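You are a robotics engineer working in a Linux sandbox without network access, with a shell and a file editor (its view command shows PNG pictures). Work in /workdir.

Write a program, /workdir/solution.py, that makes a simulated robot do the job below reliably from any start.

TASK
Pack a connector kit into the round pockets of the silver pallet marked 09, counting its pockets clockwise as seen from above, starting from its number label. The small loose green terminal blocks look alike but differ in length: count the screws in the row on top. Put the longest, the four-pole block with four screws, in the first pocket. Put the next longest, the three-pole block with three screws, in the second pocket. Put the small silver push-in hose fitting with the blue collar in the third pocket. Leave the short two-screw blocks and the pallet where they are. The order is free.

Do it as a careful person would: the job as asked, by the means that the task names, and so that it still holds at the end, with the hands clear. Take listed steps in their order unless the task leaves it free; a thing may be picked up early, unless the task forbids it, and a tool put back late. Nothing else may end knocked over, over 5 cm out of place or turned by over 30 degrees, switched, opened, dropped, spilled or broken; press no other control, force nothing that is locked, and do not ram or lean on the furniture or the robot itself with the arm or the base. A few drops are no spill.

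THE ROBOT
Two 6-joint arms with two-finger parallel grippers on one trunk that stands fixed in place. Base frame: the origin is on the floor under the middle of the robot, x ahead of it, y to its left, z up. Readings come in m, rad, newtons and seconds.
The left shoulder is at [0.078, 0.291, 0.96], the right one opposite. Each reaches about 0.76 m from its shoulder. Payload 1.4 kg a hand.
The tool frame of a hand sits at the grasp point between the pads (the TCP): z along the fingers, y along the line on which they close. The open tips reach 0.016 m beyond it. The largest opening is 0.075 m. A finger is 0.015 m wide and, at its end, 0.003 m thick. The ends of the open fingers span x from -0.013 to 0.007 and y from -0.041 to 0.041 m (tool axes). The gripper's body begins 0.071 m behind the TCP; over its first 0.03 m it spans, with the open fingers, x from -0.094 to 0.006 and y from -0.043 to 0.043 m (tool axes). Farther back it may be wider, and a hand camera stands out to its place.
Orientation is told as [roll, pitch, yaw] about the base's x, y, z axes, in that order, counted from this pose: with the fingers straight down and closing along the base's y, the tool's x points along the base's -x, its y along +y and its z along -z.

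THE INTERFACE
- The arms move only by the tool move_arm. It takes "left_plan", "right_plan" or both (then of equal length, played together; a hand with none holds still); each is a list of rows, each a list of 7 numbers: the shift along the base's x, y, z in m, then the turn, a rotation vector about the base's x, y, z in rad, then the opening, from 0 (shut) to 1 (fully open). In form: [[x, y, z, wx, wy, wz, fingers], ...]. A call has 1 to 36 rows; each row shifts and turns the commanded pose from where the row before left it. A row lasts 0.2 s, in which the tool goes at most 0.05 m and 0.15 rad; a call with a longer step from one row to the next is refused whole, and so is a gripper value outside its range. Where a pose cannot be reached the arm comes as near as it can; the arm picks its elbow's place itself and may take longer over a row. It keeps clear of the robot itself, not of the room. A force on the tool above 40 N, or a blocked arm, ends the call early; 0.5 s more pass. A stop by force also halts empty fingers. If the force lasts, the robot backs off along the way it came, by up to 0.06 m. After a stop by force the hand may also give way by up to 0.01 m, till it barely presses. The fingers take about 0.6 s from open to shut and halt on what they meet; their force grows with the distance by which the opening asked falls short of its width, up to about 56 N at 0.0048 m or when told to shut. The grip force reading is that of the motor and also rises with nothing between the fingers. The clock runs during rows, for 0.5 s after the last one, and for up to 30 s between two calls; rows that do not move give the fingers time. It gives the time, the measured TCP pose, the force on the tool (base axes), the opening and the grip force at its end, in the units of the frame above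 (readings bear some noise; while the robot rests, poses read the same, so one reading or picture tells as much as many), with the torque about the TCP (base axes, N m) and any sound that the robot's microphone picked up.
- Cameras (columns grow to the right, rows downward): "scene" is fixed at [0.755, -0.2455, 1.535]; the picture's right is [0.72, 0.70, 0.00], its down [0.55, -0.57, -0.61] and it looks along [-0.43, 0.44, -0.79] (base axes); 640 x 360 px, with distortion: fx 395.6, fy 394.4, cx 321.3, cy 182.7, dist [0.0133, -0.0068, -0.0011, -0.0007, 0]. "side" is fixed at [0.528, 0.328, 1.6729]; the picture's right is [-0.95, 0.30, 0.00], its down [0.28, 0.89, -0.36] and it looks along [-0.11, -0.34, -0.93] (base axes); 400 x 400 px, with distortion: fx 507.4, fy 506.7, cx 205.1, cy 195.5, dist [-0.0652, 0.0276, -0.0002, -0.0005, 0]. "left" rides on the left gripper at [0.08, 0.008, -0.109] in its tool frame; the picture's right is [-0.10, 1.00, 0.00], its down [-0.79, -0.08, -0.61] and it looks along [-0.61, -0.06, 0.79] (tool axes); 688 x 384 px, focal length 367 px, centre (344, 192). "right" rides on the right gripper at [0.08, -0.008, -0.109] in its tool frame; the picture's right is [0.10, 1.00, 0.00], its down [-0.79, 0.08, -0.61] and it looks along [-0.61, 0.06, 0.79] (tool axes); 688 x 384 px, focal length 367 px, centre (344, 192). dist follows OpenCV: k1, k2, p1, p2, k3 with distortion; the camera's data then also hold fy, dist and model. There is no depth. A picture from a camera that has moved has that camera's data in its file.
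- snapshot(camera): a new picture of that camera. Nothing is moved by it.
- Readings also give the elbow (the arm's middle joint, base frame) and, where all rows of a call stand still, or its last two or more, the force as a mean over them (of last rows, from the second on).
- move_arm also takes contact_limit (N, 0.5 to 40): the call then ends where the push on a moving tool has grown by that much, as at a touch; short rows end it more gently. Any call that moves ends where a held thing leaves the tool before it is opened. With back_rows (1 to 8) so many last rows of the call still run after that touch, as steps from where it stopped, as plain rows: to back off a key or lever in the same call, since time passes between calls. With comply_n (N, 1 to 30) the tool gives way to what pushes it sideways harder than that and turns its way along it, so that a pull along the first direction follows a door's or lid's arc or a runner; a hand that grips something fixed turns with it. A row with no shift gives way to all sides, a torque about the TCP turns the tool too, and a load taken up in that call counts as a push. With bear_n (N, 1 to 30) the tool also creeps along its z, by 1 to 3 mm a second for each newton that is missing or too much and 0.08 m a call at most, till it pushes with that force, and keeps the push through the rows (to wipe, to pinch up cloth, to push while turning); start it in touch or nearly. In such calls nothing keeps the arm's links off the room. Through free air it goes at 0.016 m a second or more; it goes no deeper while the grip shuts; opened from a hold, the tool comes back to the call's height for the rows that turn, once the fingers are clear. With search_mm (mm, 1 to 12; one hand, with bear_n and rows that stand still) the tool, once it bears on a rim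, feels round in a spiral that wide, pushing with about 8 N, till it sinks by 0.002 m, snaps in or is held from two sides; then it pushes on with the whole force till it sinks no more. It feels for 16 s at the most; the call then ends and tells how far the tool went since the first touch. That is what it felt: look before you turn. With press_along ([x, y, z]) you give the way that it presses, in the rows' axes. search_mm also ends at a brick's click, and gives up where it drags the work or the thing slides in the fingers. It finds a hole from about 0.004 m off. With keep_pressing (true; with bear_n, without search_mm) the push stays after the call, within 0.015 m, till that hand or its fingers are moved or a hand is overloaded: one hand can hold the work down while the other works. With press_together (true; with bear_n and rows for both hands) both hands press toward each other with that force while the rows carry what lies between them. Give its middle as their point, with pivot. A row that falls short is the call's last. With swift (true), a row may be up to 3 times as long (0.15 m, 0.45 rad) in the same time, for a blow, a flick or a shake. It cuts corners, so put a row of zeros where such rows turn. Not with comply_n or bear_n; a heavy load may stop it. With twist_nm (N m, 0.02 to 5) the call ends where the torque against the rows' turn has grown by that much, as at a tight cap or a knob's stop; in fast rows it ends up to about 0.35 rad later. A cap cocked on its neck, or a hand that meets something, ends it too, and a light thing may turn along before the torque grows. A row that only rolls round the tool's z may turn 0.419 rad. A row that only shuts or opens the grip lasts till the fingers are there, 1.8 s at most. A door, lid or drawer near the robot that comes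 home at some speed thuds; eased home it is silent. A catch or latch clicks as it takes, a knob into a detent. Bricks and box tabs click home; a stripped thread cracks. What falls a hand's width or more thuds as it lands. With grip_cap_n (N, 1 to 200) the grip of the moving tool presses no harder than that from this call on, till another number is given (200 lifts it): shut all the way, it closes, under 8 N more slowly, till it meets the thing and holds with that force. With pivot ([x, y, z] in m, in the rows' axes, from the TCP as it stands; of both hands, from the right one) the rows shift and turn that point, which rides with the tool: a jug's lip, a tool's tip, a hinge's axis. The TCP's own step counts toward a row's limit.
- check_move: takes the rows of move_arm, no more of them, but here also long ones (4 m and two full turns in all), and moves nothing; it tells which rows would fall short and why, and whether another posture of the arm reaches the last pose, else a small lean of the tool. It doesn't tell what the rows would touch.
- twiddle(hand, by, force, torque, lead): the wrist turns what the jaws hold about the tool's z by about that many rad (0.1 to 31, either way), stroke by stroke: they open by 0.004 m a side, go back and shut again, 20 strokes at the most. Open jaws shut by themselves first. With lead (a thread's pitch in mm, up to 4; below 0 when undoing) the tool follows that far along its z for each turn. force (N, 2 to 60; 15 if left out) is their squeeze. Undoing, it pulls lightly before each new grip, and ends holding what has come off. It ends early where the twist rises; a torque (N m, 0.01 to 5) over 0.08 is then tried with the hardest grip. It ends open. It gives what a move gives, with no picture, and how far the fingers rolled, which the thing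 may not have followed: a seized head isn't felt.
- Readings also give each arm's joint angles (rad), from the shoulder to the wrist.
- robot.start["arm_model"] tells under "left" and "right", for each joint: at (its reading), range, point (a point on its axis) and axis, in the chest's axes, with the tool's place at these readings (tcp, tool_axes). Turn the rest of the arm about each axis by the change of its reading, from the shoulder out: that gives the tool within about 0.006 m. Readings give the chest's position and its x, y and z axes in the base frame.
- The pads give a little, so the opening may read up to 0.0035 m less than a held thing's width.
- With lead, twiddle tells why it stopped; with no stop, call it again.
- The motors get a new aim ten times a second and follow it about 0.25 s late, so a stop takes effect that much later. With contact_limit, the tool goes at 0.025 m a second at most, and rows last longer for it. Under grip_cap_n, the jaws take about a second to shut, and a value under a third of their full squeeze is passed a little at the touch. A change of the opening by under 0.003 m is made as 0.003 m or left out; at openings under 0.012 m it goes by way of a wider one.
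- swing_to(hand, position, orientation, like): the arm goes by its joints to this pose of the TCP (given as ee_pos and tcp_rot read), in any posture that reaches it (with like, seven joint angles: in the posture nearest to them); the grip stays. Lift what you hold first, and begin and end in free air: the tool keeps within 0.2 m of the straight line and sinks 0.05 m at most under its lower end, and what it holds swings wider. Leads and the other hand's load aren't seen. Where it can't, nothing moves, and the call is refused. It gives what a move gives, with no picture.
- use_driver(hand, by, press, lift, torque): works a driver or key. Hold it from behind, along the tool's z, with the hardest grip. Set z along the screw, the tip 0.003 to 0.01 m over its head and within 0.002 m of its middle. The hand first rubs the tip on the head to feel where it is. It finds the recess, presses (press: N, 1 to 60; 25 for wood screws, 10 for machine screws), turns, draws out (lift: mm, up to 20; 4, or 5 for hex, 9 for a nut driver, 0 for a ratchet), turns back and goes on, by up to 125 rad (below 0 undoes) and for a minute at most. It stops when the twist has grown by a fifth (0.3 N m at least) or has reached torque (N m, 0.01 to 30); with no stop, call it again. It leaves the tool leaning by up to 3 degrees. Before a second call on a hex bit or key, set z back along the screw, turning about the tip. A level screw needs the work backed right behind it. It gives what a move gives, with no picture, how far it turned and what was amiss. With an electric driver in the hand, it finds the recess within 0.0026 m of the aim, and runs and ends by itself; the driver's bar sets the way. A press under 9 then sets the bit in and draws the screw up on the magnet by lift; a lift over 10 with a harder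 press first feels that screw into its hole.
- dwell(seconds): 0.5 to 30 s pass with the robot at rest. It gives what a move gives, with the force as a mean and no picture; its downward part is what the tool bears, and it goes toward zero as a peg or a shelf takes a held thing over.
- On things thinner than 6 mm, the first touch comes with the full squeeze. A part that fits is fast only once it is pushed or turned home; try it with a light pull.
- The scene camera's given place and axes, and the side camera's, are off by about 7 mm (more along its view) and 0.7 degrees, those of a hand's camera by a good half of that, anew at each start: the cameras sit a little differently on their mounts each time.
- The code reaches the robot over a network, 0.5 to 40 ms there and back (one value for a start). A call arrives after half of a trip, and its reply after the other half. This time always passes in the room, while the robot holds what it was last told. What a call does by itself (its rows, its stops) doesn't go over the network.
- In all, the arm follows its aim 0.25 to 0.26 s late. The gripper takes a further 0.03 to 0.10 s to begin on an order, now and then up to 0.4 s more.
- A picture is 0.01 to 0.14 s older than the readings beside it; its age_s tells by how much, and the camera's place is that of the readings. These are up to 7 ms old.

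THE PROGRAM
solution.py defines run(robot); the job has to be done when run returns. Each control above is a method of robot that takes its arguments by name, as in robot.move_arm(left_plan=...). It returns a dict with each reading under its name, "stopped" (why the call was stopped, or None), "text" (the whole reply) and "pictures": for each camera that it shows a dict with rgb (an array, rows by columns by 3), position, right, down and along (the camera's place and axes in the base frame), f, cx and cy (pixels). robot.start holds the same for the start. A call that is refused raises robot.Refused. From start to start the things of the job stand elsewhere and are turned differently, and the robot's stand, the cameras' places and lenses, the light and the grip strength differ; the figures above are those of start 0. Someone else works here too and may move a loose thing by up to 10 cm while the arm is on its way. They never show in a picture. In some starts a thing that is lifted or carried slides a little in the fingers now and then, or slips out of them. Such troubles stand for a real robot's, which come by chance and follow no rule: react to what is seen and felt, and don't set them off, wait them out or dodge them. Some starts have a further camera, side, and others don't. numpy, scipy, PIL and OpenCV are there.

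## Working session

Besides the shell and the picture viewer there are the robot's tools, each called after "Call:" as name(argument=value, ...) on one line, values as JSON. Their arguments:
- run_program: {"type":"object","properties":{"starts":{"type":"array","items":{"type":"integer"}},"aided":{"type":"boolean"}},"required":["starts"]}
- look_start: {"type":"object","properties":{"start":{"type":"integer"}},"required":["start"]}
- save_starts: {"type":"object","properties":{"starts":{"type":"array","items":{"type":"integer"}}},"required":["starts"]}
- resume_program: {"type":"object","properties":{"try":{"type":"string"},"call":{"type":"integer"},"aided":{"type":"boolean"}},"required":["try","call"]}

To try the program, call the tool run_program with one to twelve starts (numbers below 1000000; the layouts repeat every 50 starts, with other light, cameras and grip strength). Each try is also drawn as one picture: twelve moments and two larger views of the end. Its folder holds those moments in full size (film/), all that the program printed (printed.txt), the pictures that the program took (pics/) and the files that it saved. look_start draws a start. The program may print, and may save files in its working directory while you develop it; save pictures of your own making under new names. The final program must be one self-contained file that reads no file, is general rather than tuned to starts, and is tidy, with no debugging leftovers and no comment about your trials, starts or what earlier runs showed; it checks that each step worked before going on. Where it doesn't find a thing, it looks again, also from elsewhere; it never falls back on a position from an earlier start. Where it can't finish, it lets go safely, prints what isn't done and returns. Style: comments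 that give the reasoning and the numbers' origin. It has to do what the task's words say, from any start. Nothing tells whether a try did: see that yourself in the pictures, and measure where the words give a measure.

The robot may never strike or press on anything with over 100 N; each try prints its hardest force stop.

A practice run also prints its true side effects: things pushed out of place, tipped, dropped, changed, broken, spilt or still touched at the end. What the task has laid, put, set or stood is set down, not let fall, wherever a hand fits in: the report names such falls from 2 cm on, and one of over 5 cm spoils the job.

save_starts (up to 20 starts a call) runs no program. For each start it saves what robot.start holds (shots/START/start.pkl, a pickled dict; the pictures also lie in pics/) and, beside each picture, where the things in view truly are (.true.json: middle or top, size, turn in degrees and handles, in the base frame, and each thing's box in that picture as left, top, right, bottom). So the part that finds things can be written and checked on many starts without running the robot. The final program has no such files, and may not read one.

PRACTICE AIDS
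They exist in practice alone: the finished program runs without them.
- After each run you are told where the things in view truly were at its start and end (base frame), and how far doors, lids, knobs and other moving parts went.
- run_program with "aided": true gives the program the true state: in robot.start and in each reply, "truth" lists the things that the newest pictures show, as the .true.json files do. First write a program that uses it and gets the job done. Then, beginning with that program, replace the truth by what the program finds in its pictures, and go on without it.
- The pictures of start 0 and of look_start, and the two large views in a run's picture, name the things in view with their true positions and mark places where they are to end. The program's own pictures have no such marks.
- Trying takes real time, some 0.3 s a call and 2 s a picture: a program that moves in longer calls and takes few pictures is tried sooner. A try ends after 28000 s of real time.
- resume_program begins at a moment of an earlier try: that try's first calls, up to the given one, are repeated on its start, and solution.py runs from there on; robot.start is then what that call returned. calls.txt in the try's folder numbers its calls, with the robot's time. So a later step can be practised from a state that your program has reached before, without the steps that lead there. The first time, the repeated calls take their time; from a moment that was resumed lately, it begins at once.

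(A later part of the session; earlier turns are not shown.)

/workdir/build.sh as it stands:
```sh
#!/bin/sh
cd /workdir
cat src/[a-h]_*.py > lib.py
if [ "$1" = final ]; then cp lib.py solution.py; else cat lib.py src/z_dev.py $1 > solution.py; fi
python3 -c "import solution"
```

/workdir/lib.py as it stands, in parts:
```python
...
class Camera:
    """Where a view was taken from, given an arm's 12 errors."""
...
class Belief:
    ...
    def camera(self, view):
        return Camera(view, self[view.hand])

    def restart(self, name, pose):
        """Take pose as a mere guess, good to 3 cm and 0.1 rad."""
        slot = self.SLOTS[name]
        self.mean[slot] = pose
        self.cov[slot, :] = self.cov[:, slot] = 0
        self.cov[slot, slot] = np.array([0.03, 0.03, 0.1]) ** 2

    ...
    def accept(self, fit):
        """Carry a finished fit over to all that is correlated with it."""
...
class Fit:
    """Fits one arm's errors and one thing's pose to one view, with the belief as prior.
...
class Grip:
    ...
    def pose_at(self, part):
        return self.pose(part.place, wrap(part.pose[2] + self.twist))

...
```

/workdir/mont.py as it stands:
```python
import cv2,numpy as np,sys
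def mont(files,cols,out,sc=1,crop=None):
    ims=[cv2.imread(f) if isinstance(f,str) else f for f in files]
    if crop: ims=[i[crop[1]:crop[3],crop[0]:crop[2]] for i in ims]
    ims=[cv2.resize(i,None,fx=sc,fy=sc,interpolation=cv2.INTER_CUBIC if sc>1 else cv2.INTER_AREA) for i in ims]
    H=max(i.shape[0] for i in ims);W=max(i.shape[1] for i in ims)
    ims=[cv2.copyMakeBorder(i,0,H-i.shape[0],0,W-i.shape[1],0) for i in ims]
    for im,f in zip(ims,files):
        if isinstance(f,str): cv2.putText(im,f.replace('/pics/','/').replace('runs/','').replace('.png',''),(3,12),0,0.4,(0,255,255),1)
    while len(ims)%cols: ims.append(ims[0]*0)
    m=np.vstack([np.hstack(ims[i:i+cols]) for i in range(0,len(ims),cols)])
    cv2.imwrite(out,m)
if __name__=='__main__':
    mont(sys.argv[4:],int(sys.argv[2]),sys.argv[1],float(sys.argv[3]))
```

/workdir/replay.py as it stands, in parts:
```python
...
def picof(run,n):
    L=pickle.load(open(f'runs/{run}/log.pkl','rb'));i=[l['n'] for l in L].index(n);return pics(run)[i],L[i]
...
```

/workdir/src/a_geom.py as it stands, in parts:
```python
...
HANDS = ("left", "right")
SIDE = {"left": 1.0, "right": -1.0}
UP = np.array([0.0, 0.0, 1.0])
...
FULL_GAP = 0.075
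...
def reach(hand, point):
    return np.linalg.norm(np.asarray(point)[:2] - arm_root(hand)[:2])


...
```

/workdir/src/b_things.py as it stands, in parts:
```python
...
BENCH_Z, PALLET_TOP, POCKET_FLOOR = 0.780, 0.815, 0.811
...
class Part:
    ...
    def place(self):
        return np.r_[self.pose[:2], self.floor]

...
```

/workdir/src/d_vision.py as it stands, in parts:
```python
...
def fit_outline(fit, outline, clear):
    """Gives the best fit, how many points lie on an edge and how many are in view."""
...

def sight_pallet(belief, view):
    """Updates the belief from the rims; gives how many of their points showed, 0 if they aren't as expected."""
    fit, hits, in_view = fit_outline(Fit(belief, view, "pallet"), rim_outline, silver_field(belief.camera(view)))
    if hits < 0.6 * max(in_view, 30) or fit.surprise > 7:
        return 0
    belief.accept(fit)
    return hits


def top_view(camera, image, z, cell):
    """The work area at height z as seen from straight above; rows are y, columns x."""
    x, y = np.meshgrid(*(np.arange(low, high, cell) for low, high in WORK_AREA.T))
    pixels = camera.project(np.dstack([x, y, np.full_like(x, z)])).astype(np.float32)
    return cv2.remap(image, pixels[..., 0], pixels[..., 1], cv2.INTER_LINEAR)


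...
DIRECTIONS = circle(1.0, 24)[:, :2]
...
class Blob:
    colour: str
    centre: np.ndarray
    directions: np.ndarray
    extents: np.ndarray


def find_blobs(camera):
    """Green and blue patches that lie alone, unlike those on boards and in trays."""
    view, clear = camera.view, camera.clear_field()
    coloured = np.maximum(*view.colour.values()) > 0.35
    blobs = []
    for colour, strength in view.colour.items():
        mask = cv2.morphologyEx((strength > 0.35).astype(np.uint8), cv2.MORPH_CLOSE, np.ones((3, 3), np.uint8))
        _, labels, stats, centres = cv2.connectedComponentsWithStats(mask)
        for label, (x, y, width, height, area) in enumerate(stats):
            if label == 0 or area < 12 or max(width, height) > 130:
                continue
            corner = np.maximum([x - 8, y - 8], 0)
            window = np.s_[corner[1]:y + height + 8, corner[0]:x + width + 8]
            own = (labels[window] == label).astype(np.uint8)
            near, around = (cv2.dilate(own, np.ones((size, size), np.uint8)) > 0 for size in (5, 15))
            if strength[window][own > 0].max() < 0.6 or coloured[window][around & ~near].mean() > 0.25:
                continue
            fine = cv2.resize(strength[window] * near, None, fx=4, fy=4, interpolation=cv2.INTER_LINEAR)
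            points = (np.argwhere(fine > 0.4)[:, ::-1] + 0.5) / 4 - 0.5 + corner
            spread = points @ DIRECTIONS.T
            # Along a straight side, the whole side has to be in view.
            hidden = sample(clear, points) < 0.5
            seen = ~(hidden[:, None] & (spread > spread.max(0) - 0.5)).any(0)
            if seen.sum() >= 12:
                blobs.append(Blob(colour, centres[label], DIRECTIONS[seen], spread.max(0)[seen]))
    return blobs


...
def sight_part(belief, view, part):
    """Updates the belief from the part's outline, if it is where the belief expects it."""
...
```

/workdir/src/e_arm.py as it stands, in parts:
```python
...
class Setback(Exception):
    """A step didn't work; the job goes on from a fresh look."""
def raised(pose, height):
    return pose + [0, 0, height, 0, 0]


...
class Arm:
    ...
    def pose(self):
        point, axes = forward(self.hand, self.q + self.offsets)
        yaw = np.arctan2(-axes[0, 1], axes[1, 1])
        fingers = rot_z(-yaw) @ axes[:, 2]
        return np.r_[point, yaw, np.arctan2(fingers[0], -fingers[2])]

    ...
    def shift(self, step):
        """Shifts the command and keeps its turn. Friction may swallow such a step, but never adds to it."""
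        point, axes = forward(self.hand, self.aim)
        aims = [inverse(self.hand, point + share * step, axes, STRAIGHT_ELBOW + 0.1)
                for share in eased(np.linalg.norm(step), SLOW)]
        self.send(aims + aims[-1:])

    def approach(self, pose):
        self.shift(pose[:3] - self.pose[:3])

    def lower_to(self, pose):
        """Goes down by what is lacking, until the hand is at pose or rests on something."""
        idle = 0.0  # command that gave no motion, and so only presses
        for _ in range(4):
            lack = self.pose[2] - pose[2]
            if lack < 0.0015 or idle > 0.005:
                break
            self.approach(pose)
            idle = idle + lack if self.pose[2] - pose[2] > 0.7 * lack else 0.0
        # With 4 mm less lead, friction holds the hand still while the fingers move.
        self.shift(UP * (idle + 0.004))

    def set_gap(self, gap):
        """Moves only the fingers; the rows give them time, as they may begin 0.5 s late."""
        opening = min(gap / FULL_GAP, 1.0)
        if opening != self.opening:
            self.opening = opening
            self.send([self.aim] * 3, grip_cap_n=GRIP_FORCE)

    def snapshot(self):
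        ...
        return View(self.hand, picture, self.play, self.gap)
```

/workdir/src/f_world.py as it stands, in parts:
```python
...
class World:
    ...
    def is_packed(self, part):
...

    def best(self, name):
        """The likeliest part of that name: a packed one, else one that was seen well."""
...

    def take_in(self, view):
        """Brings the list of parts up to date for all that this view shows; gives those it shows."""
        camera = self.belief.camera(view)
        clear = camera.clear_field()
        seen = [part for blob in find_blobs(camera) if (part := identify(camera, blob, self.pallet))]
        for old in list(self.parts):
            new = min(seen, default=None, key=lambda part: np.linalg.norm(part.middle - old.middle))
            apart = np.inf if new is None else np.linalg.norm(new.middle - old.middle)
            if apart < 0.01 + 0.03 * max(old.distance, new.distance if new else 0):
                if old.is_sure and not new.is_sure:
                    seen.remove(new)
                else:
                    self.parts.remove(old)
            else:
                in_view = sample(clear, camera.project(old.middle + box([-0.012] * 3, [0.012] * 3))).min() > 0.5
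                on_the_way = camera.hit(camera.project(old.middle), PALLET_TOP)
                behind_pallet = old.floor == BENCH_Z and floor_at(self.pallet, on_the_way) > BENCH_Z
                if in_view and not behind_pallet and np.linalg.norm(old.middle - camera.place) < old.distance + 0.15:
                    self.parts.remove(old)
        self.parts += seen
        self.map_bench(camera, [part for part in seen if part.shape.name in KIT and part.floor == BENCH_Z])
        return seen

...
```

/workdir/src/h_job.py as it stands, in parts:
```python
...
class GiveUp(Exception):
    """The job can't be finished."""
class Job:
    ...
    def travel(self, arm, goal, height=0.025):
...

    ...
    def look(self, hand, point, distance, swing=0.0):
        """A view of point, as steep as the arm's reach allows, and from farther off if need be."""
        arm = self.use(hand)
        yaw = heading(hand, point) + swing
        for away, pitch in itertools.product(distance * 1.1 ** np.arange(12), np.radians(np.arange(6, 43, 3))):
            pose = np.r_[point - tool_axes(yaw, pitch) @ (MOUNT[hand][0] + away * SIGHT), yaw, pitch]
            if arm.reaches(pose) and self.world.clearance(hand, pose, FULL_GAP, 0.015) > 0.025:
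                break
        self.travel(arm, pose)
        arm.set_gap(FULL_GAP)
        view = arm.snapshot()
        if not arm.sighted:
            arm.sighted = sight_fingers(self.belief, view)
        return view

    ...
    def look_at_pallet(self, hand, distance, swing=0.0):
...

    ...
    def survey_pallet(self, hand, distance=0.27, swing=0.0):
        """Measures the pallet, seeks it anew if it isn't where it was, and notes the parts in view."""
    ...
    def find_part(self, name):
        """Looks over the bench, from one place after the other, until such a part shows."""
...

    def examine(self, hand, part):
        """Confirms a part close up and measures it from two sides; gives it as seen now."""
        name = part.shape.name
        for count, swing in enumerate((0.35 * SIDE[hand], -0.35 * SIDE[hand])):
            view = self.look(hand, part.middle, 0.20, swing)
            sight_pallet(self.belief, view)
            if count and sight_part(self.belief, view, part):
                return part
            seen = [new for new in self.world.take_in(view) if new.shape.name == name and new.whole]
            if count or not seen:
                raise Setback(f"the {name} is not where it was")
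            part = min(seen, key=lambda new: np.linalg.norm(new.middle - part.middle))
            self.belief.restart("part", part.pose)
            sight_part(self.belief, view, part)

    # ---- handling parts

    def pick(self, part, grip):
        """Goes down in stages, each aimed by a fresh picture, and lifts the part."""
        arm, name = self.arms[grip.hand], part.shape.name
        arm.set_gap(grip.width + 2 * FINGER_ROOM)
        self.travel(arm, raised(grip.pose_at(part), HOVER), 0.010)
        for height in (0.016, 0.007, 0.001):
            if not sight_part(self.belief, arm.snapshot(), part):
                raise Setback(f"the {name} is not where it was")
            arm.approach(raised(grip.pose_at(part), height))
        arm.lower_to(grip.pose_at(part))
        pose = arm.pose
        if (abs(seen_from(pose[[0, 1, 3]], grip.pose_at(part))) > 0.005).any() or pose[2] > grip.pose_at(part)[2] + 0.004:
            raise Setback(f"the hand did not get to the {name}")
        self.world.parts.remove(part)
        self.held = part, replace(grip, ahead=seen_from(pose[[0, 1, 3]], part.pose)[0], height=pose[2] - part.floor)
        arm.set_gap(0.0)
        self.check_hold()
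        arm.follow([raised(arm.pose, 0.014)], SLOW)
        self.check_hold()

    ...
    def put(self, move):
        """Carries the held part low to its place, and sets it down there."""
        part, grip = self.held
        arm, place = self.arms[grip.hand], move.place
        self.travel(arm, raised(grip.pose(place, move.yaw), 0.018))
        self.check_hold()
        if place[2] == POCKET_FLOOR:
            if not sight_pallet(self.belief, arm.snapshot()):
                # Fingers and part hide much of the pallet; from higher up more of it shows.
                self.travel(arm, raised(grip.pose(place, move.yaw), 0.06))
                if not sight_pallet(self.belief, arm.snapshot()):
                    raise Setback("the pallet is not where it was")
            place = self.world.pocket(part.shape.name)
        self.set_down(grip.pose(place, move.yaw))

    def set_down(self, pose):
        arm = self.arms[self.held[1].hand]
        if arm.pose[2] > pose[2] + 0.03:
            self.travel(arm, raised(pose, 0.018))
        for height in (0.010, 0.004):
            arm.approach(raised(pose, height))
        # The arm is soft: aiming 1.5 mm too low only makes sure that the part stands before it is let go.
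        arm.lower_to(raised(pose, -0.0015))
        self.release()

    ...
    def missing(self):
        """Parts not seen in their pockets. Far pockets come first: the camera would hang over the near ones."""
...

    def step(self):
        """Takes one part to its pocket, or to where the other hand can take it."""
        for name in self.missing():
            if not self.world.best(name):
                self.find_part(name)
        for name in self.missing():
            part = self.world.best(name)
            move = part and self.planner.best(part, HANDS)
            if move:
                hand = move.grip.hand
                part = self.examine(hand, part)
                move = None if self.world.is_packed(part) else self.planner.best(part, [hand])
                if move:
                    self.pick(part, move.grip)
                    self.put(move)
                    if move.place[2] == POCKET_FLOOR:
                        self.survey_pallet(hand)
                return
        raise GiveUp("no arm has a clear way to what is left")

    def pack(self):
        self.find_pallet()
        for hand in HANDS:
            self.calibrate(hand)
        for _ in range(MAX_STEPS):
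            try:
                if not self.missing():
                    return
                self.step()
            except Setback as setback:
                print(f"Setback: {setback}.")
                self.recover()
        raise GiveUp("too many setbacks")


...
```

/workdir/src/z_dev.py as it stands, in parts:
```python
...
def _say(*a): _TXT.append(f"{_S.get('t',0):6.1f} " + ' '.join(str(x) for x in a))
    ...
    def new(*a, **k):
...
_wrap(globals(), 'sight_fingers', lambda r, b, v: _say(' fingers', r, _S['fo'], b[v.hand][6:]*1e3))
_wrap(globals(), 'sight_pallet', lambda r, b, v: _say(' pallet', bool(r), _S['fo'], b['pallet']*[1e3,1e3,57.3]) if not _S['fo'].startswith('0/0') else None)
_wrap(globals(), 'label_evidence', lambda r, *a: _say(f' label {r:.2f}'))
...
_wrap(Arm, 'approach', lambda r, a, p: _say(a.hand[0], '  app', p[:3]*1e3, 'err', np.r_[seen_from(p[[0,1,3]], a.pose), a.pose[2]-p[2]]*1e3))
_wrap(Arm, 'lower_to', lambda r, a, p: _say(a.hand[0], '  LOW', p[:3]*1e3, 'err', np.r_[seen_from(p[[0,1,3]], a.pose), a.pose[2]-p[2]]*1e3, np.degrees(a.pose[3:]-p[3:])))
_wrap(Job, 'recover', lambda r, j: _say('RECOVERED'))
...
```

View /workdir/v/m.png

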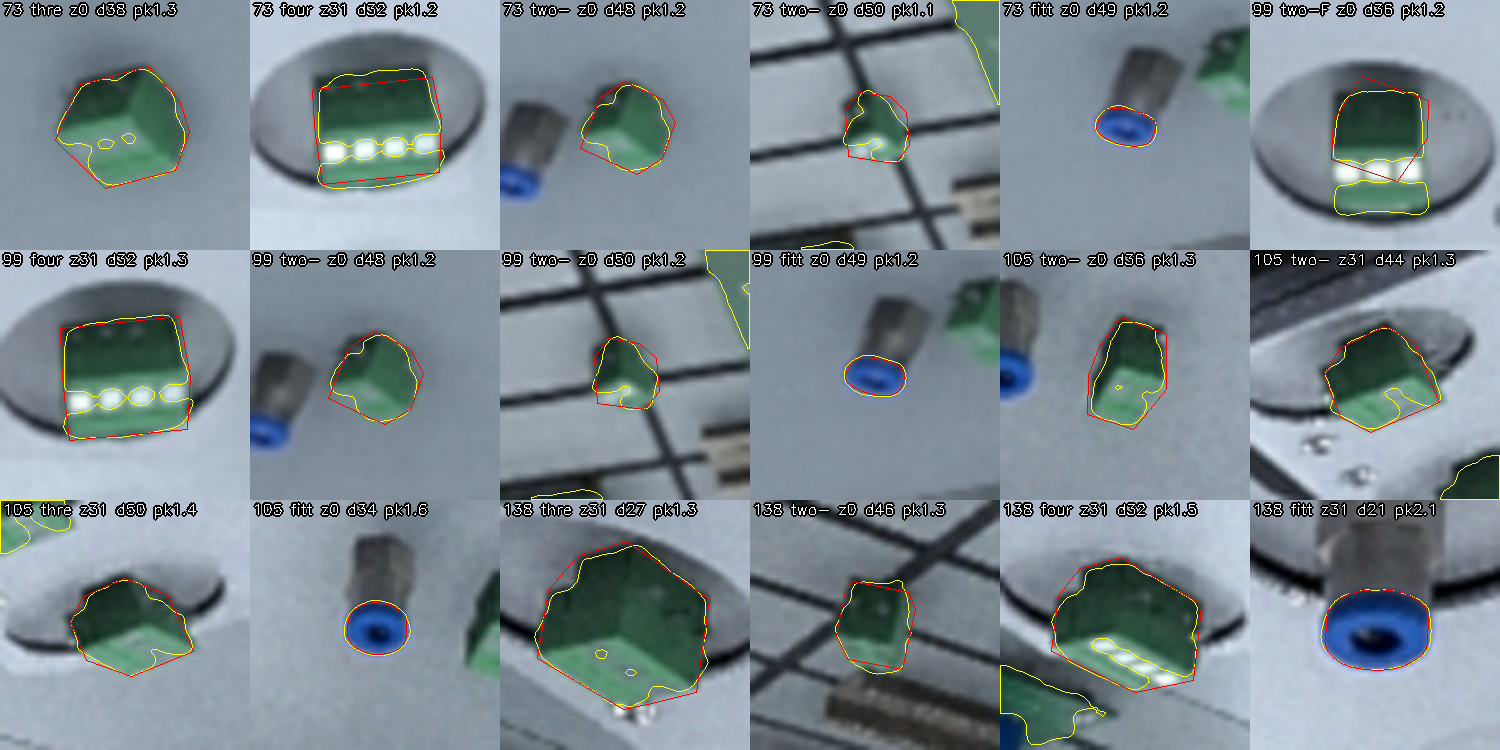

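```bash
cd /workdir && cat > ed.py <<'E'
def sub(f,a,b):
    f='/workdir/src/'+f
    s=open(f).read(); assert s.count(a)==1,(f,a,s.count(a)); open(f,'w').write(s.replace(a,b))
def between(f,a,z,b):
    f='/workdir/src/'+f
    s=open(f).read(); assert s.count(a)==1,(f,a,s.count(a)); i=s.index(a); j=s.index(z,i) if z else len(s); open(f,'w').write(s[:i]+b+s[j:])
E
python3 - <<'E'
from ed import *
between('d_vision.py','def sight_pallet(','def top_view(','''def sight_pallet(belief, view, field=silver_field):
    """Updates the belief from the rims; gives how many of their points showed, 0 if they aren't as expected."""
    fit, hits, in_view = fit_outline(Fit(belief, view, "pallet"), rim_outline, field(belief.camera(view)))
    if hits < 0.55 * max(in_view, 30) or fit.surprise > 7:
        return 0
    belief.accept(fit)
    return hits


''')
sub('d_vision.py','''    extents: np.ndarray


def find_blobs(camera):
    """Green and blue patches that lie alone, unlike those on boards and in trays."""
''','''    extents: np.ndarray
    alone: bool  # unlike the things on boards and in trays, it has little colour round it


def find_blobs(camera):
    """The green and the blue patches of a view."""
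''')
sub('d_vision.py','''        mask = cv2.morphologyEx((strength > 0.35).astype(np.uint8), cv2.MORPH_CLOSE, np.ones((3, 3), np.uint8))
''','''        # A glinting row of screws cuts a block's patch in two, by up to 6 px.
        mask = cv2.morphologyEx((strength > 0.35).astype(np.uint8), cv2.MORPH_CLOSE, np.ones((7, 7), np.uint8))
''')
sub('d_vision.py','''            if strength[window][own > 0].max() < 0.6 or coloured[window][around & ~near].mean() > 0.25:
''','''            if strength[window][own > 0].max() < 0.6:
''')
sub('d_vision.py','''                blobs.append(Blob(colour, centres[label], DIRECTIONS[seen], spread.max(0)[seen]))
''','''                alone = coloured[window][around & ~near].mean() < 0.25
                blobs.append(Blob(colour, centres[label], DIRECTIONS[seen], spread.max(0)[seen], alone))
''')
sub('f_world.py','for blob in find_blobs(camera) if (part :=','for blob in find_blobs(camera) if blob.alone and (part :=')
sub('f_world.py','''                if old.is_sure and not new.is_sure:
''','''                if old.whole and not new.is_sure and (old.distance < new.distance or not new.whole):
''')
sub('e_arm.py','''        # With 4 mm less lead, friction holds the hand still while the fingers move.
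        self.shift(UP * (idle + 0.004))''','''        # With 3 mm less lead, friction holds the hand still while the fingers move.
        self.shift(UP * (idle + 0.003))''')
sub('e_arm.py','''    def lower_to(self, pose):
        """Goes down by what is lacking, until the hand is at pose or rests on something."""''','''    def lower_to(self, pose, tolerance):
        """Goes down by what is lacking, until the hand is at pose or rests on something."""''')
sub('e_arm.py','lack < 0.0015 or','lack < tolerance or')
between('h_job.py','    def examine(','    # ---- handling parts','''    def examine(self, hand, part):
        """Confirms a part close up and measures it from two sides; gives it as seen now."""
        name, measured = part.shape.name, None
        for swing in (0.35, -0.35, 0.0, 0.7):
            view = self.look(hand, part.middle, 0.20, swing * SIDE[hand])
            sight_pallet(self.belief, view)
            if part is measured and sight_part(self.belief, view, part):
                return part
            seen = self.world.take_in(view)
            part = self.world.best(name)
            if part is None:
                break
            if part in seen and part.is_sure:
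                measured = part
                self.belief.restart("part", part.pose)
                sight_part(self.belief, view, part)
        if part:
            self.world.parts.remove(part)
        raise Setback(f"the {name} is not where it was")

''')
sub('h_job.py','''        for height in (0.016, 0.007, 0.001):
            if not sight_part(self.belief, arm.snapshot(), part):
                raise Setback(f"the {name} is not where it was")
            arm.approach(raised(grip.pose_at(part), height))
        arm.lower_to(grip.pose_at(part))
''','''        for stage, height in enumerate((0.016, 0.007, 0.001)):
            # Lower down, the fingers and the things behind may hide the part.
            if not sight_part(self.belief, arm.snapshot(), part) and stage == 0:
                raise Setback(f"the {name} is not where it was")
            arm.approach(raised(grip.pose_at(part), height))
        arm.lower_to(grip.pose_at(part), 0.0015)
''')
sub('h_job.py','''            if not sight_pallet(self.belief, arm.snapshot()):
                # Fingers and part hide much of the pallet; from higher up more of it shows.
                self.travel(arm, raised(grip.pose(place, move.yaw), 0.06))
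                if not sight_pallet(self.belief, arm.snapshot()):
                    raise Setback("the pallet is not where it was")
''','''            # From so low the far rims show as black bands, so nothing dark is masked.
            if not sight_pallet(self.belief, arm.snapshot(), Camera.clear_field):
                if not sight_pallet(self.belief, self.look_at_pallet(grip.hand, 0.20)):
                    self.pallet_moved = True
                    raise Setback("the pallet is not where it was")
''')
sub('h_job.py','''        arm.set_gap(FULL_GAP)
''','''        if not self.held:
            arm.set_gap(FULL_GAP)
''')
sub('h_job.py','''        for height in (0.010, 0.004):
            arm.approach(raised(pose, height))
        # The arm is soft: aiming 1.5 mm too low only makes sure that the part stands before it is let go.
        arm.lower_to(raised(pose, -0.0015))
''','''        # The arm is soft: aiming 1 mm too low only makes sure that the part stands before it is let go.
        for height in (0.010, 0.004, -0.001):
            arm.approach(raised(pose, height))
        arm.lower_to(pose, 0.003)
''')
sub('h_job.py','''                    self.pallet_moved = True
''','')
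between('h_job.py','    def step(self):','    def pack(self):','''    def step(self):
        """Takes one part to its pocket, or to where the other hand can take it."""
        for name in self.missing():
            if not self.world.best(name):
                self.find_part(name)
        for name in self.missing():
            part = self.world.best(name)
            move = part and self.planner.best(part, HANDS)
            if move:
                return self.transfer(part, move.grip.hand)
        raise GiveUp("no arm has a clear way to what is left")

    def transfer(self, part, hand):
        part = self.examine(hand, part)
        move = None if self.world.is_packed(part) else self.planner.best(part, [hand])
        if move:
            self.planner.tried.append((part, move.grip))
            self.pick(part, move.grip)
            self.put(move)
            if move.place[2] == POCKET_FLOOR:
                view = self.look(hand, part.middle, 0.20)
                sight_pallet(self.belief, view)
                self.world.take_in(view)

''')
sub('h_job.py','''            self.planner.tried.append((part, move.grip))
''','')
sub('h_job.py','''                if not self.missing():
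                    return
                self.step()
''','''                if self.missing():
                    self.step()
                elif self.all_in_place():
                    return
''')
sub('h_job.py','''    def pack(self):''','''    def all_in_place(self):
        """A last look at the whole pallet, in case something was moved meanwhile."""
        self.survey_pallet(min(HANDS, key=lambda hand: reach(hand, self.world.pallet)))
        return not self.missing()

    def pack(self):''')
sub('z_dev.py',"lambda r, a, p: _say(a.hand[0], '  LOW'","lambda r, a, p, t: _say(a.hand[0], '  LOW'")
sub('z_dev.py',"lambda r, b, v: _say(' pallet'","lambda r, b, v, *a: _say(' pallet'")
E
./build.sh
```

```text
(no output)
```

Call:
run_program(starts=[17,25,1,2,3,4,5,6], aided=true)

```text
start 17: the program ran to its end; ended at 300 s after 153 calls; force stops 0; side effects: none; picture: runs/011_start17/film.png
truly, at the start (base frame, m): four-pole terminal block middle [0.686, -0.06, 0.787], turned -90.0 degrees; front right pocket of pallet nine top [0.653, 0.244, 0.811], turned 180.0 degrees; three-pole terminal block middle [0.596, -0.04, 0.787], turned -90.0 degrees; front left pocket of pallet nine top [0.723, 0.244, 0.811], turned 180.0 degrees; push-in fitting middle [0.577, -0.168, 0.79], turned 153.0 degrees; rear left pocket of pallet nine top [0.723, 0.125, 0.811], turned 180.0 degrees; conveyor pallet middle [0.686, 0.192, 0.797], turned 180.0 degrees
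truly, at the end (base frame, m): four-pole terminal block middle [0.65, 0.246, 0.818], turned -95.0 degrees; front right pocket of pallet nine top [0.653, 0.244, 0.811], turned 180.0 degrees; three-pole terminal block middle [0.72, 0.246, 0.818], turned -99.0 degrees; front left pocket of pallet nine top [0.723, 0.244, 0.811], turned 180.0 degrees; push-in fitting middle [0.723, 0.124, 0.821], turned -163.0 degrees; rear left pocket of pallet nine top [0.723, 0.125, 0.811], turned 180.0 degrees; conveyor pallet middle [0.686, 0.192, 0.797], turned 180.0 degrees
Not done, as no arm has a clear way to what is left: three-pole block.
t=299.9 calls=153 pics=47 cpu=19

start 25: the program ran to its end; ended at 317 s after 172 calls; force stops 0; side effects: none; picture: runs/011_start25/film.png
truly, at the start (base frame, m): four-pole terminal block middle [0.686, -0.06, 0.787], turned -90.0 degrees; front right pocket of pallet nine top [0.709, 0.113, 0.811], turned 6.0 degrees; three-pole terminal block middle [0.596, -0.04, 0.787], turned -90.0 degrees; front left pocket of pallet nine top [0.64, 0.105, 0.811], turned 6.0 degrees; push-in fitting middle [0.643, -0.051, 0.79], turned 99.0 degrees; rear left pocket of pallet nine top [0.627, 0.223, 0.811], turned 6.0 degrees; conveyor pallet middle [0.671, 0.161, 0.797], turned 6.0 degrees
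truly, at the end (base frame, m): four-pole terminal block middle [0.704, 0.115, 0.818], turned -106.0 degrees; front right pocket of pallet nine top [0.709, 0.113, 0.811], turned 6.0 degrees; three-pole terminal block middle [0.637, 0.107, 0.818], turned -108.0 degrees; front left pocket of pallet nine top [0.64, 0.105, 0.811], turned 6.0 degrees; push-in fitting middle [0.627, 0.224, 0.821], turned 142.0 degrees; rear left pocket of pallet nine top [0.627, 0.223, 0.811], turned 6.0 degrees; conveyor pallet middle [0.671, 0.161, 0.797], turned 6.0 degrees
Not done, as no arm has a clear way to what is left: four-pole block, fitting.
t=316.8 calls=172 pics=49 cpu=18

start 1: the program ran to its end; ended at 265 s after 144 calls; force stops 0; side effects: none; picture: runs/011_start1/film.png
truly, at the start (base frame, m): four-pole terminal block middle [0.686, -0.06, 0.787], turned -90.0 degrees; front right pocket of pallet nine top [0.685, 0.177, 0.811], turned 12.0 degrees; three-pole terminal block middle [0.596, -0.04, 0.787], turned -90.0 degrees; front left pocket of pallet nine top [0.617, 0.162, 0.811], turned 12.0 degrees; push-in fitting middle [0.577, -0.267, 0.79], turned 123.0 degrees; rear left pocket of pallet nine top [0.593, 0.279, 0.811], turned 12.0 degrees; conveyor pallet middle [0.642, 0.221, 0.797], turned 12.0 degrees; two-pole terminal block middle [0.676, -0.13, 0.787], turned -90.0 degrees
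truly, at the end (base frame, m): four-pole terminal block middle [0.68, 0.178, 0.818], turned -101.0 degrees; front right pocket of pallet nine top [0.685, 0.177, 0.811], turned 12.0 degrees; three-pole terminal block middle [0.618, 0.163, 0.819], turned -104.0 degrees; front left pocket of pallet nine top [0.617, 0.162, 0.811], turned 12.0 degrees; push-in fitting middle [0.524, -0.001, 0.79], turned 119.0 degrees; rear left pocket of pallet nine top [0.593, 0.279, 0.811], turned 12.0 degrees; conveyor pallet middle [0.642, 0.221, 0.797], turned 12.0 degrees
Not done, as no arm has a clear way to what is left: four-pole block, fitting.
t=265.0 calls=144 pics=42 cpu=13

start 2: the program ran to its end; ended at 293 s after 171 calls; force stops 1, the hardest at 40 N; side effects: none; picture: runs/011_start2/film.png
truly, at the start (base frame, m): four-pole terminal block middle [0.686, -0.11, 0.787], turned -90.0 degrees; front right pocket of pallet nine top [0.579, -0.01, 0.811], turned -50.0 degrees; three-pole terminal block middle [0.596, -0.09, 0.787], turned -90.0 degrees; front left pocket of pallet nine top [0.534, 0.044, 0.811], turned -50.0 degrees; push-in fitting middle [0.683, -0.227, 0.79], turned -75.0 degrees; rear left pocket of pallet nine top [0.625, 0.12, 0.811], turned -50.0 degrees; conveyor pallet middle [0.598, 0.049, 0.797], turned -50.0 degrees; two-pole terminal block middle [0.676, -0.18, 0.787], turned -90.0 degrees
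truly, at the end (base frame, m): four-pole terminal block middle [0.577, -0.008, 0.818], turned -61.0 degrees; front right pocket of pallet nine top [0.579, -0.01, 0.811], turned -50.0 degrees; three-pole terminal block middle [0.531, 0.041, 0.818], turned -53.0 degrees; front left pocket of pallet nine top [0.534, 0.044, 0.811], turned -50.0 degrees; push-in fitting middle [0.628, 0.119, 0.821], turned -76.0 degrees; rear left pocket of pallet nine top [0.625, 0.12, 0.811], turned -50.0 degrees; conveyor pallet middle [0.598, 0.049, 0.797], turned -50.0 degrees
Setback: the right arm was stopped: stopped in row 5 (right hand): the force on the tool passed its limit at 40 N (the readings are from after the stop); the commanded pose is now the measured one.
Setback: the four-pole block is not where it was.
Setback: the three-pole block is not where it was.
Not done, as no arm has a clear way to what is left: fitting.
t=292.8 calls=171 pics=51 cpu=15

start 3: the program ran to its end; ended at 248 s after 128 calls; force stops 0; side effects: none; picture: runs/011_start3/film.png
truly, at the start (base frame, m): four-pole terminal block middle [0.636, -0.06, 0.787], turned -90.0 degrees; front right pocket of pallet nine top [0.657, 0.183, 0.811], turned 69.0 degrees; three-pole terminal block middle [0.546, -0.04, 0.787], turned -90.0 degrees; front left pocket of pallet nine top [0.632, 0.118, 0.811], turned 69.0 degrees; push-in fitting middle [0.662, -0.179, 0.79], turned 57.0 degrees; rear left pocket of pallet nine top [0.521, 0.161, 0.811], turned 69.0 degrees; conveyor pallet middle [0.596, 0.171, 0.797], turned 69.0 degrees
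truly, at the end (base frame, m): four-pole terminal block middle [0.651, 0.186, 0.818], turned -102.0 degrees; front right pocket of pallet nine top [0.657, 0.183, 0.811], turned 69.0 degrees; three-pole terminal block middle [0.628, 0.12, 0.818], turned -107.0 degrees; front left pocket of pallet nine top [0.632, 0.118, 0.811], turned 69.0 degrees; push-in fitting middle [0.521, 0.165, 0.821], turned 76.0 degrees; rear left pocket of pallet nine top [0.521, 0.161, 0.811], turned 69.0 degrees; conveyor pallet middle [0.596, 0.171, 0.797], turned 69.0 degrees
Not done, as no arm has a clear way to what is left: four-pole block.
t=248.2 calls=128 pics=40 cpu=12

start 4: the program ran to its end; ended at 256 s after 142 calls; force stops 0; side effects: none; picture: runs/011_start4/film.png
truly, at the start (base frame, m): four-pole terminal block middle [0.636, -0.01, 0.787], turned -90.0 degrees; front right pocket of pallet nine top [0.492, 0.238, 0.811], turned -152.0 degrees; three-pole terminal block middle [0.546, 0.01, 0.787], turned -90.0 degrees; front left pocket of pallet nine top [0.554, 0.271, 0.811], turned -152.0 degrees; push-in fitting middle [0.647, -0.15, 0.79], turned -72.0 degrees; rear left pocket of pallet nine top [0.61, 0.166, 0.811], turned -152.0 degrees; conveyor pallet middle [0.546, 0.207, 0.797], turned -152.0 degrees
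truly, at the end (base frame, m): four-pole terminal block middle [0.488, 0.239, 0.818], turned -97.0 degrees; front right pocket of pallet nine top [0.492, 0.238, 0.811], turned -152.0 degrees; three-pole terminal block middle [0.551, 0.272, 0.818], turned -94.0 degrees; front left pocket of pallet nine top [0.554, 0.271, 0.811], turned -152.0 degrees; push-in fitting middle [0.61, 0.168, 0.821], turned -68.0 degrees; rear left pocket of pallet nine top [0.61, 0.166, 0.811], turned -152.0 degrees; conveyor pallet middle [0.546, 0.207, 0.797], turned -152.0 degrees
Not done, as no arm has a clear way to what is left: .
t=256.1 calls=142 pics=40 cpu=9

start 5: the program ran to its end; ended at 182 s after 108 calls; force stops 0; side effects: none; picture: runs/011_start5/film.png
truly, at the start (base frame, m): four-pole terminal block middle [0.636, -0.01, 0.787], turned -90.0 degrees; front right pocket of pallet nine top [0.593, 0.1, 0.811], turned 14.0 degrees; three-pole terminal block middle [0.546, 0.01, 0.787], turned -90.0 degrees; front left pocket of pallet nine top [0.525, 0.083, 0.811], turned 14.0 degrees; push-in fitting middle [0.515, -0.132, 0.79], turned -64.0 degrees; rear left pocket of pallet nine top [0.497, 0.198, 0.811], turned 14.0 degrees; conveyor pallet middle [0.549, 0.142, 0.797], turned 14.0 degrees; two-pole terminal block middle [0.626, -0.08, 0.787], turned -90.0 degrees
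truly, at the end (base frame, m): four-pole terminal block middle [0.588, 0.095, 0.818], turned -53.0 degrees; front right pocket of pallet nine top [0.593, 0.1, 0.811], turned 14.0 degrees; three-pole terminal block middle [0.521, 0.086, 0.818], turned -115.0 degrees; front left pocket of pallet nine top [0.525, 0.083, 0.811], turned 14.0 degrees; push-in fitting middle [0.494, 0.199, 0.821], turned -48.0 degrees; rear left pocket of pallet nine top [0.497, 0.198, 0.811], turned 14.0 degrees; conveyor pallet middle [0.549, 0.142, 0.797], turned 14.0 degrees
The kit is packed.
t=182.1 calls=108 pics=32 cpu=8

start 6: the program ran to its end; ended at 227 s after 134 calls; force stops 0; side effects: none; picture: runs/011_start6/film.png
truly, at the start (base frame, m): four-pole terminal block middle [0.636, -0.06, 0.787], turned -90.0 degrees; front right pocket of pallet nine top [0.632, 0.201, 0.811], turned 22.0 degrees; three-pole terminal block middle [0.546, -0.04, 0.787], turned -90.0 degrees; front left pocket of pallet nine top [0.567, 0.175, 0.811], turned 22.0 degrees; push-in fitting middle [0.48, -0.028, 0.79], turned 164.0 degrees; rear left pocket of pallet nine top [0.523, 0.285, 0.811], turned 22.0 degrees; conveyor pallet middle [0.582, 0.237, 0.797], turned 22.0 degrees
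truly, at the end (base frame, m): four-pole terminal block middle [0.628, 0.202, 0.818], turned -100.0 degrees; front right pocket of pallet nine top [0.632, 0.201, 0.811], turned 22.0 degrees; three-pole terminal block middle [0.564, 0.177, 0.818], turned -104.0 degrees; front left pocket of pallet nine top [0.567, 0.175, 0.811], turned 22.0 degrees; push-in fitting middle [0.523, 0.285, 0.821], turned -151.0 degrees; rear left pocket of pallet nine top [0.523, 0.285, 0.811], turned 22.0 degrees; conveyor pallet middle [0.582, 0.237, 0.797], turned 22.0 degrees
The kit is packed.
t=226.7 calls=134 pics=38 cpu=9
```

```bash
cd /workdir && for r in 17 25 1 3 4; do echo == $r; grep -B2 -E "seen.*,3[15],d" runs/011_start$r/log.txt | grep -E "SNAP|seen" | sed -E 's/\| kept.*//; s/(SNAP [0-9]+ [a-z]+).*/\1/' | paste - - | cut -c1-200; done; grep -B14 -A12 STOP runs/011_start2/log.txt | cut -c1-170
```

```text
== 17
  42.4 SNAP 22 right	  42.4  seen two(837,130,-135°,0,d57) fitF(748,140,5°,35,d48) fit(716,199,20°,35,d45) 
  99.1 SNAP 51 left	  99.1  seen fou(692,-65,0°,0,d29) fit(719,203,0°,35,d18) fit(728,118,-30°,31,d19) 
 103.1 SNAP 53 left	 103.1  seen thr(603,-46,0°,0,d19) fou(690,-66,175°,0,d28) two(682,-136,0°,0,d29) two(838,92,25°,0,d42) 
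 142.6 SNAP 77 left	 142.6  seen fouF(729,240,100°,31,d20) two(837,91,25°,0,d35) fit(729,118,5°,31,d23) 
 153.9 SNAP 80 right	 153.9  seen 
 156.0 SNAP 82 right	 156.0  seen 
 159.0 SNAP 84 right	 159.0  seen thr(778,289,0°,0,d60) 
 173.4 SNAP 87 left	 173.4  seen two(837,91,35°,0,d32) fit(729,118,175°,31,d21) fit(725,160,-110°,35,d19) fit(720,211,-125°,35,d18) 
 178.3 SNAP 89 left	 178.3  seen fou(694,-72,0°,0,d27) 
 193.4 SNAP 94 right	 193.4  seen 
 195.4 SNAP 96 right	 195.4  seen two(728,239,120°,31,d57) 
 198.4 SNAP 98 right	 198.4  seen thr(779,288,-5°,0,d60) 
 204.0 SNAP 100 right	 204.0  seen two(687,-138,0°,0,d20) fou(697,-66,0°,0,d20) 
 250.7 SNAP 124 left	 250.7  seen thr(731,239,-10°,31,d22) fit(729,117,5°,31,d21) fit(726,153,5°,35,d20) fit(720,205,160°,35,d20) 
 257.8 SNAP 128 left	 257.8  seen fou(571,30,5°,0,d20) 
 293.3 SNAP 152 left	 293.3  seen fou(661,239,-5°,31,d20) 
== 25
  39.8 SNAP 22 right	  39.8  seen two(833,123,-50°,0,d55) two(814,231,-180°,0,d55) fitF(850,140,170°,0,d56) fit(707,189,0°,35,d42) 
  47.1 SNAP 26 right	  47.1  seen two(681,-143,0°,0,d21) fou(689,-74,175°,0,d20) two(832,79,-150°,0,d37) fit(646,-64,-30°,0,d16) fit(664,79,0°,35,d22) 
  92.7 SNAP 49 left	  92.7  seen fou(543,2,0°,0,d21) thr(605,-54,0°,0,d27) two?(828,202,160°,0,d49) fit(650,-65,-20°,0,d30) fit?(765,242,0°,0,d44) 
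 144.7 SNAP 79 right	 144.7  seen two?(712,101,95°,31,d46) two?(781,215,-160°,0,d59) 
 164.3 SNAP 86 left	 164.3  seen thr(606,-55,0°,0,d20) fou(721,104,-130°,31,d32) two(849,85,25°,0,d44) fit(652,-66,-30°,0,d24) 
 201.1 SNAP 111 left	 201.1  seen thr(648,94,-20°,31,d20) fit(649,-63,-55°,0,d29) 
 214.7 SNAP 114 right	 214.7  seen two(684,-143,0°,0,d25) thr(648,95,-20°,31,d25) fit(649,-63,-135°,0,d20) 
 252.7 SNAP 138 right	 252.7  seen 
 254.7 SNAP 140 right	 254.7  seen fit(541,1,0°,0,d32) 
 257.6 SNAP 142 right	 257.6  seen fit(541,2,5°,0,d30) 
 269.2 SNAP 145 left	 269.2  seen fou(757,89,-15°,0,d50) 
 273.6 SNAP 147 left	 273.6  seen fit(541,0,-115°,0,d20) fit?(765,237,30°,0,d44) 
 309.9 SNAP 171 left	 309.9  seen thr(648,94,-10°,31,d26) two(841,83,30°,0,d42) 
== 1
 146.9 SNAP 80 right	 146.9  seen thr(684,179,-5°,31,d50) two?(768,226,-165°,0,d60) 
 163.5 SNAP 87 left	 163.5  seen fou?(686,180,-15°,31,d33) 
 167.3 SNAP 89 left	 167.3  seen thr(563,-82,-5°,0,d18) 
 170.4 SNAP 91 left	 170.4  seen thr(536,-109,-5°,0,d21) 
 207.2 SNAP 115 left	 207.2  seen thr(620,165,170°,31,d20) fit(780,-173,10°,0,d50) 
 218.1 SNAP 118 right	 218.1  seen 
 220.3 SNAP 120 right	 220.3  seen two(685,180,105°,31,d50) fou?(771,222,-165°,0,d59) 
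 224.5 SNAP 122 right	 224.5  seen two(677,-129,0°,0,d29) fit(578,-265,-140°,0,d20) 
== 3
  98.3 SNAP 52 left	  98.3  seen fou(655,194,-10°,31,d20) two(785,109,35°,0,d34) 
 102.0 SNAP 54 left	 102.0  seen thr(552,-35,5°,0,d20) two(636,-125,0°,0,d29) 
 138.9 SNAP 78 left	 138.9  seen thr(634,128,-15°,31,d20) 
 150.2 SNAP 81 right	 150.2  seen 
 152.5 SNAP 83 right	 152.5  seen thr(655,195,-5°,31,d49) 
 155.5 SNAP 85 right	 155.5  seen 
 167.2 SNAP 88 left	 167.2  seen 
 169.5 SNAP 90 left	 169.5  seen fou(656,194,-10°,31,d31) thr(634,128,-15°,31,d30) 
 181.2 SNAP 93 right	 181.2  seen two(635,-123,0°,0,d16) fit(671,-172,0°,0,d18) 
 221.1 SNAP 118 right	 221.1  seen fit(524,172,5°,31,d19) 
 225.8 SNAP 120 right	 225.8  seen 
 228.1 SNAP 122 right	 228.1  seen two(632,127,-10°,31,d43) 
 231.1 SNAP 124 right	 231.1  seen two(634,129,-15°,31,d39) 
 242.8 SNAP 127 left	 242.8  seen thr(634,128,-15°,31,d37) fit(524,172,-20°,31,d29) 
== 4
 144.7 SNAP 82 right	 144.7  seen fit(606,178,5°,31,d46) 
 156.6 SNAP 85 left	 156.6  seen thr(548,19,0°,0,d20) fou(640,1,0°,0,d28) 
 195.8 SNAP 109 left	 195.8  seen thr(547,281,0°,31,d20) 
 200.1 SNAP 111 left	 200.1  seen fou(638,-1,0°,0,d20) two(630,-72,0°,0,d21) two(781,163,25°,0,d36) 
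 238.8 SNAP 136 left	 238.8  seen fou(485,247,-5°,31,d20) 
 248.4 SNAP 139 right	 248.4  seen thr(568,342,0°,0,d64) 
 250.7 SNAP 141 right	 250.7  seen fit(607,179,65°,31,d46) 
 149.8 SNAP 83 right four[ 686. -110.  787.] thre[596. -90. 787.] push[628. 119. 821.]
 149.8  pallet True 27/49 s=4.0 [588.5  49.7 309.5]
 149.8  part False s=20.0 e=0.73 n=24 bias=-0.0 fou(738,-109,-4°,0,d26) rel [66.4 -7.5 66.3]
 149.8  seen fou(676,-114,0°,0,d18) two(823,45,30°,0,d38) fit(614,81,40°,35,d31) | kept thr(585,-96,0°,0,d26) fit(615,112,0°,31,d41) thr?(622,-83,0°,0,d16) two?(724,-195,
 149.8  part True s=1.6 e=0.28 n=24 bias=-1.1 fou(677,-113,-1°,0,d18) rel [17.1 20.6 66.7]
 152.1 r to [ 637.  -117.2  848.5   16.8   33. ] err [ 0.6 -1.3 -3.2 -0.2  0.1]
 152.1 SNAP 85 right four[ 686. -110.  787.] thre[596. -90. 787.] push[628. 119. 821.]
 152.1  pallet True 19/32 s=1.8 [588.5  49.7 309.5]
 152.1  part True s=2.6 e=0.25 n=24 bias=-0.9 fou(677,-113,-1°,0,d18) rel [39.7 -6.7 67. ]
 152.1 PLAN fou(677,-113,-1°,0,d18) ['right'] ('right', 'cost 4.8 pitch 40 twist 0', array([565. , -14.7, 811. ]))
 154.9 r gap 38.3 -> 39.7 z 847.9
 156.8 r to [ 671.1 -112.6  829.3   -0.9   40. ] err [-1.9 -2.3 -4.8  0.  -0.4]
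 156.8 SNAP 88 right four[ 686. -110.  787.] thre[596. -90. 787.] push[628. 119. 821.]
 156.8  part True s=3.4 e=0.27 n=24 bias=-1.5 fou(679,-111,-1°,0,d18) rel [ 9.8  2.6 44.9]
 158.3 STOP stopped in row 5 (right hand): the force on the tool passed its limit at 40 N (the readings are from after the stop); the commanded pose is now the measured o
 161.6 r to [ 663.  -114.9  820.    -0.9   36.8] err [-3.7 -2.2  2.4 -0.1 -0.5]
 161.6 RECOVERED
 161.6 PLAN fou(679,-111,-1°,0,d18) ('left', 'right') ('right', 'cost 5.0 pitch 40 twist 5', array([565.1, -14.6, 811. ]))
 163.2 r to [ 636.  -101.2  846.3   -3.1   36. ] err [-10.4  -4.7 -21.9   0.2  -3.6]
 164.5 SNAP 94 right four[ 686. -110.  787.] thre[596. -90. 787.] push[628. 119. 821.]
 164.5  pallet False 7/17 s=1.9 [588.6  49.9 309.6]
 164.5  seen two(666,-183,0°,0,d21) fou(677,-113,0°,0,d20) | kept thr(585,-96,0°,0,d26) fit(615,112,0°,31,d41) two?(724,-195,-5°,0,d26) two(823,45,30°,0,d38) fit(614,81,4
 164.5  part True s=1.6 e=0.26 n=24 bias=-1.2 fou(678,-113,-0°,0,d20) rel [48.  -7.2 58.5]
 167.7 r to [ 641.4 -130.6  848.5   36.9   33. ] err [2.5 1.8 4.7 0.1 0.7]
 167.7 SNAP 96 right four[ 686. -110.  787.] thre[596. -90. 787.] push[628. 119. 821.]
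 167.7  pallet False 11/63 s=2.9 [588.6  49.9 309.6]
 167.7  part False s=21.7 e=1.24 n=24 bias=-0.4 fou(678,-113,-0°,0,d20) rel [37.3 -9.3 73.5]
```

```bash
cd /workdir && awk '$1>=128 && $1<=150' runs/011_start2/log.txt | cut -c1-260; python3 - <<'E'
from replay import *
mont([picof('011_start2',n)[0] for n in (81,88)]+[picof('011_start17',n)[0] for n in (152,124)]+[picof('011_start25',171)[0],picof('011_start1',87)[0]],2,'v/m.png',1.0)
E
```

```text
 128.7 SNAP 73 left four[ 686. -110.  787.] thre[596. -90. 787.] push[628. 119. 821.]
 128.7  pallet True 82/82 s=1.3 [588.5  49.8 309.6]
 128.7  seen two(820,42,40°,0,d40) | kept two(662,-189,0°,0,d21) fou(673,-121,0°,0,d23) thr(585,-96,0°,0,d26)
 135.1 l to [ 300.   470.  1000.    34.4   11.5] err [ 0.6 -0.4  1.   0.1 -0.1]
 140.0 r to [ 449.5 -156.   966.    19.2    6. ] err [-1.3 -0.3 -0.7 -0.2  0. ]
 141.3 SNAP 77 right four[ 686. -110.  787.] thre[596. -90. 787.] push[628. 119. 821.]
 141.3  pallet True 64/66 s=2.2 [588.5  49.7 309.6]
 141.3  seen | kept two(662,-189,0°,0,d21) fou(673,-121,0°,0,d23) thr(585,-96,0°,0,d26) two(820,42,40°,0,d40)
 143.6 r to [ 532.9 -161.3  947.    15.4   18. ] err [3.7 0.6 1.  0.2 0.7]
 143.6 SNAP 79 right four[ 686. -110.  787.] thre[596. -90. 787.] push[628. 119. 821.]
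 143.6  pallet True 134/140 s=2.2 [588.1  49.  309.5]
 143.6  seen fou?(756,168,-170°,0,d55) fit(615,112,0°,31,d41) | kept two(662,-189,0°,0,d21) fou(673,-121,0°,0,d23) thr(585,-96,0°,0,d26) two(820,42,40°,0,d40)
 143.6 PLAN fou(673,-121,0°,0,d23) ('left', 'right') ('right', 'cost 4.6 pitch 38 twist 5', array([564.5, -15.5, 811. ]))
 146.7 r to [ 633.9 -110.3  848.5   -3.8   33. ] err [-0.6 -0.1 -3.1  0.1 -0.2]
 146.7 SNAP 81 right four[ 686. -110.  787.] thre[596. -90. 787.] push[628. 119. 821.]
 146.7  pallet False 5/14 s=2.6 [588.1  49.  309.5]
 146.7  seen thr?(622,-83,0°,0,d16) two?(724,-195,-5°,0,d26) fou(742,-108,-5°,0,d26) | kept thr(585,-96,0°,0,d26) two(820,42,40°,0,d40) fou?(756,168,-170°,0,d55) fit(615,112,0°,31,d41)
 146.7  part True s=3.0 e=0.31 n=24 bias=2.3 fou(738,-109,-4°,0,d26) rel [105.9   7.9  65.2]
 149.8 r to [ 679.  -141.4  849.7   35.8   42. ] err [-2.  -1.5 -3.3 -0.  -0.2]
 149.8 SNAP 83 right four[ 686. -110.  787.] thre[596. -90. 787.] push[628. 119. 821.]
 149.8  pallet True 27/49 s=4.0 [588.5  49.7 309.5]
 149.8  part False s=20.0 e=0.73 n=24 bias=-0.0 fou(738,-109,-4°,0,d26) rel [66.4 -7.5 66.3]
 149.8  seen fou(676,-114,0°,0,d18) two(823,45,30°,0,d38) fit(614,81,40°,35,d31) | kept thr(585,-96,0°,0,d26) fit(615,112,0°,31,d41) thr?(622,-83,0°,0,d16) two?(724,-195,-5°,0,d26)
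 149.8  part True s=1.6 e=0.28 n=24 bias=-1.1 fou(677,-113,-1°,0,d18) rel [17.1 20.6 66.7]
```

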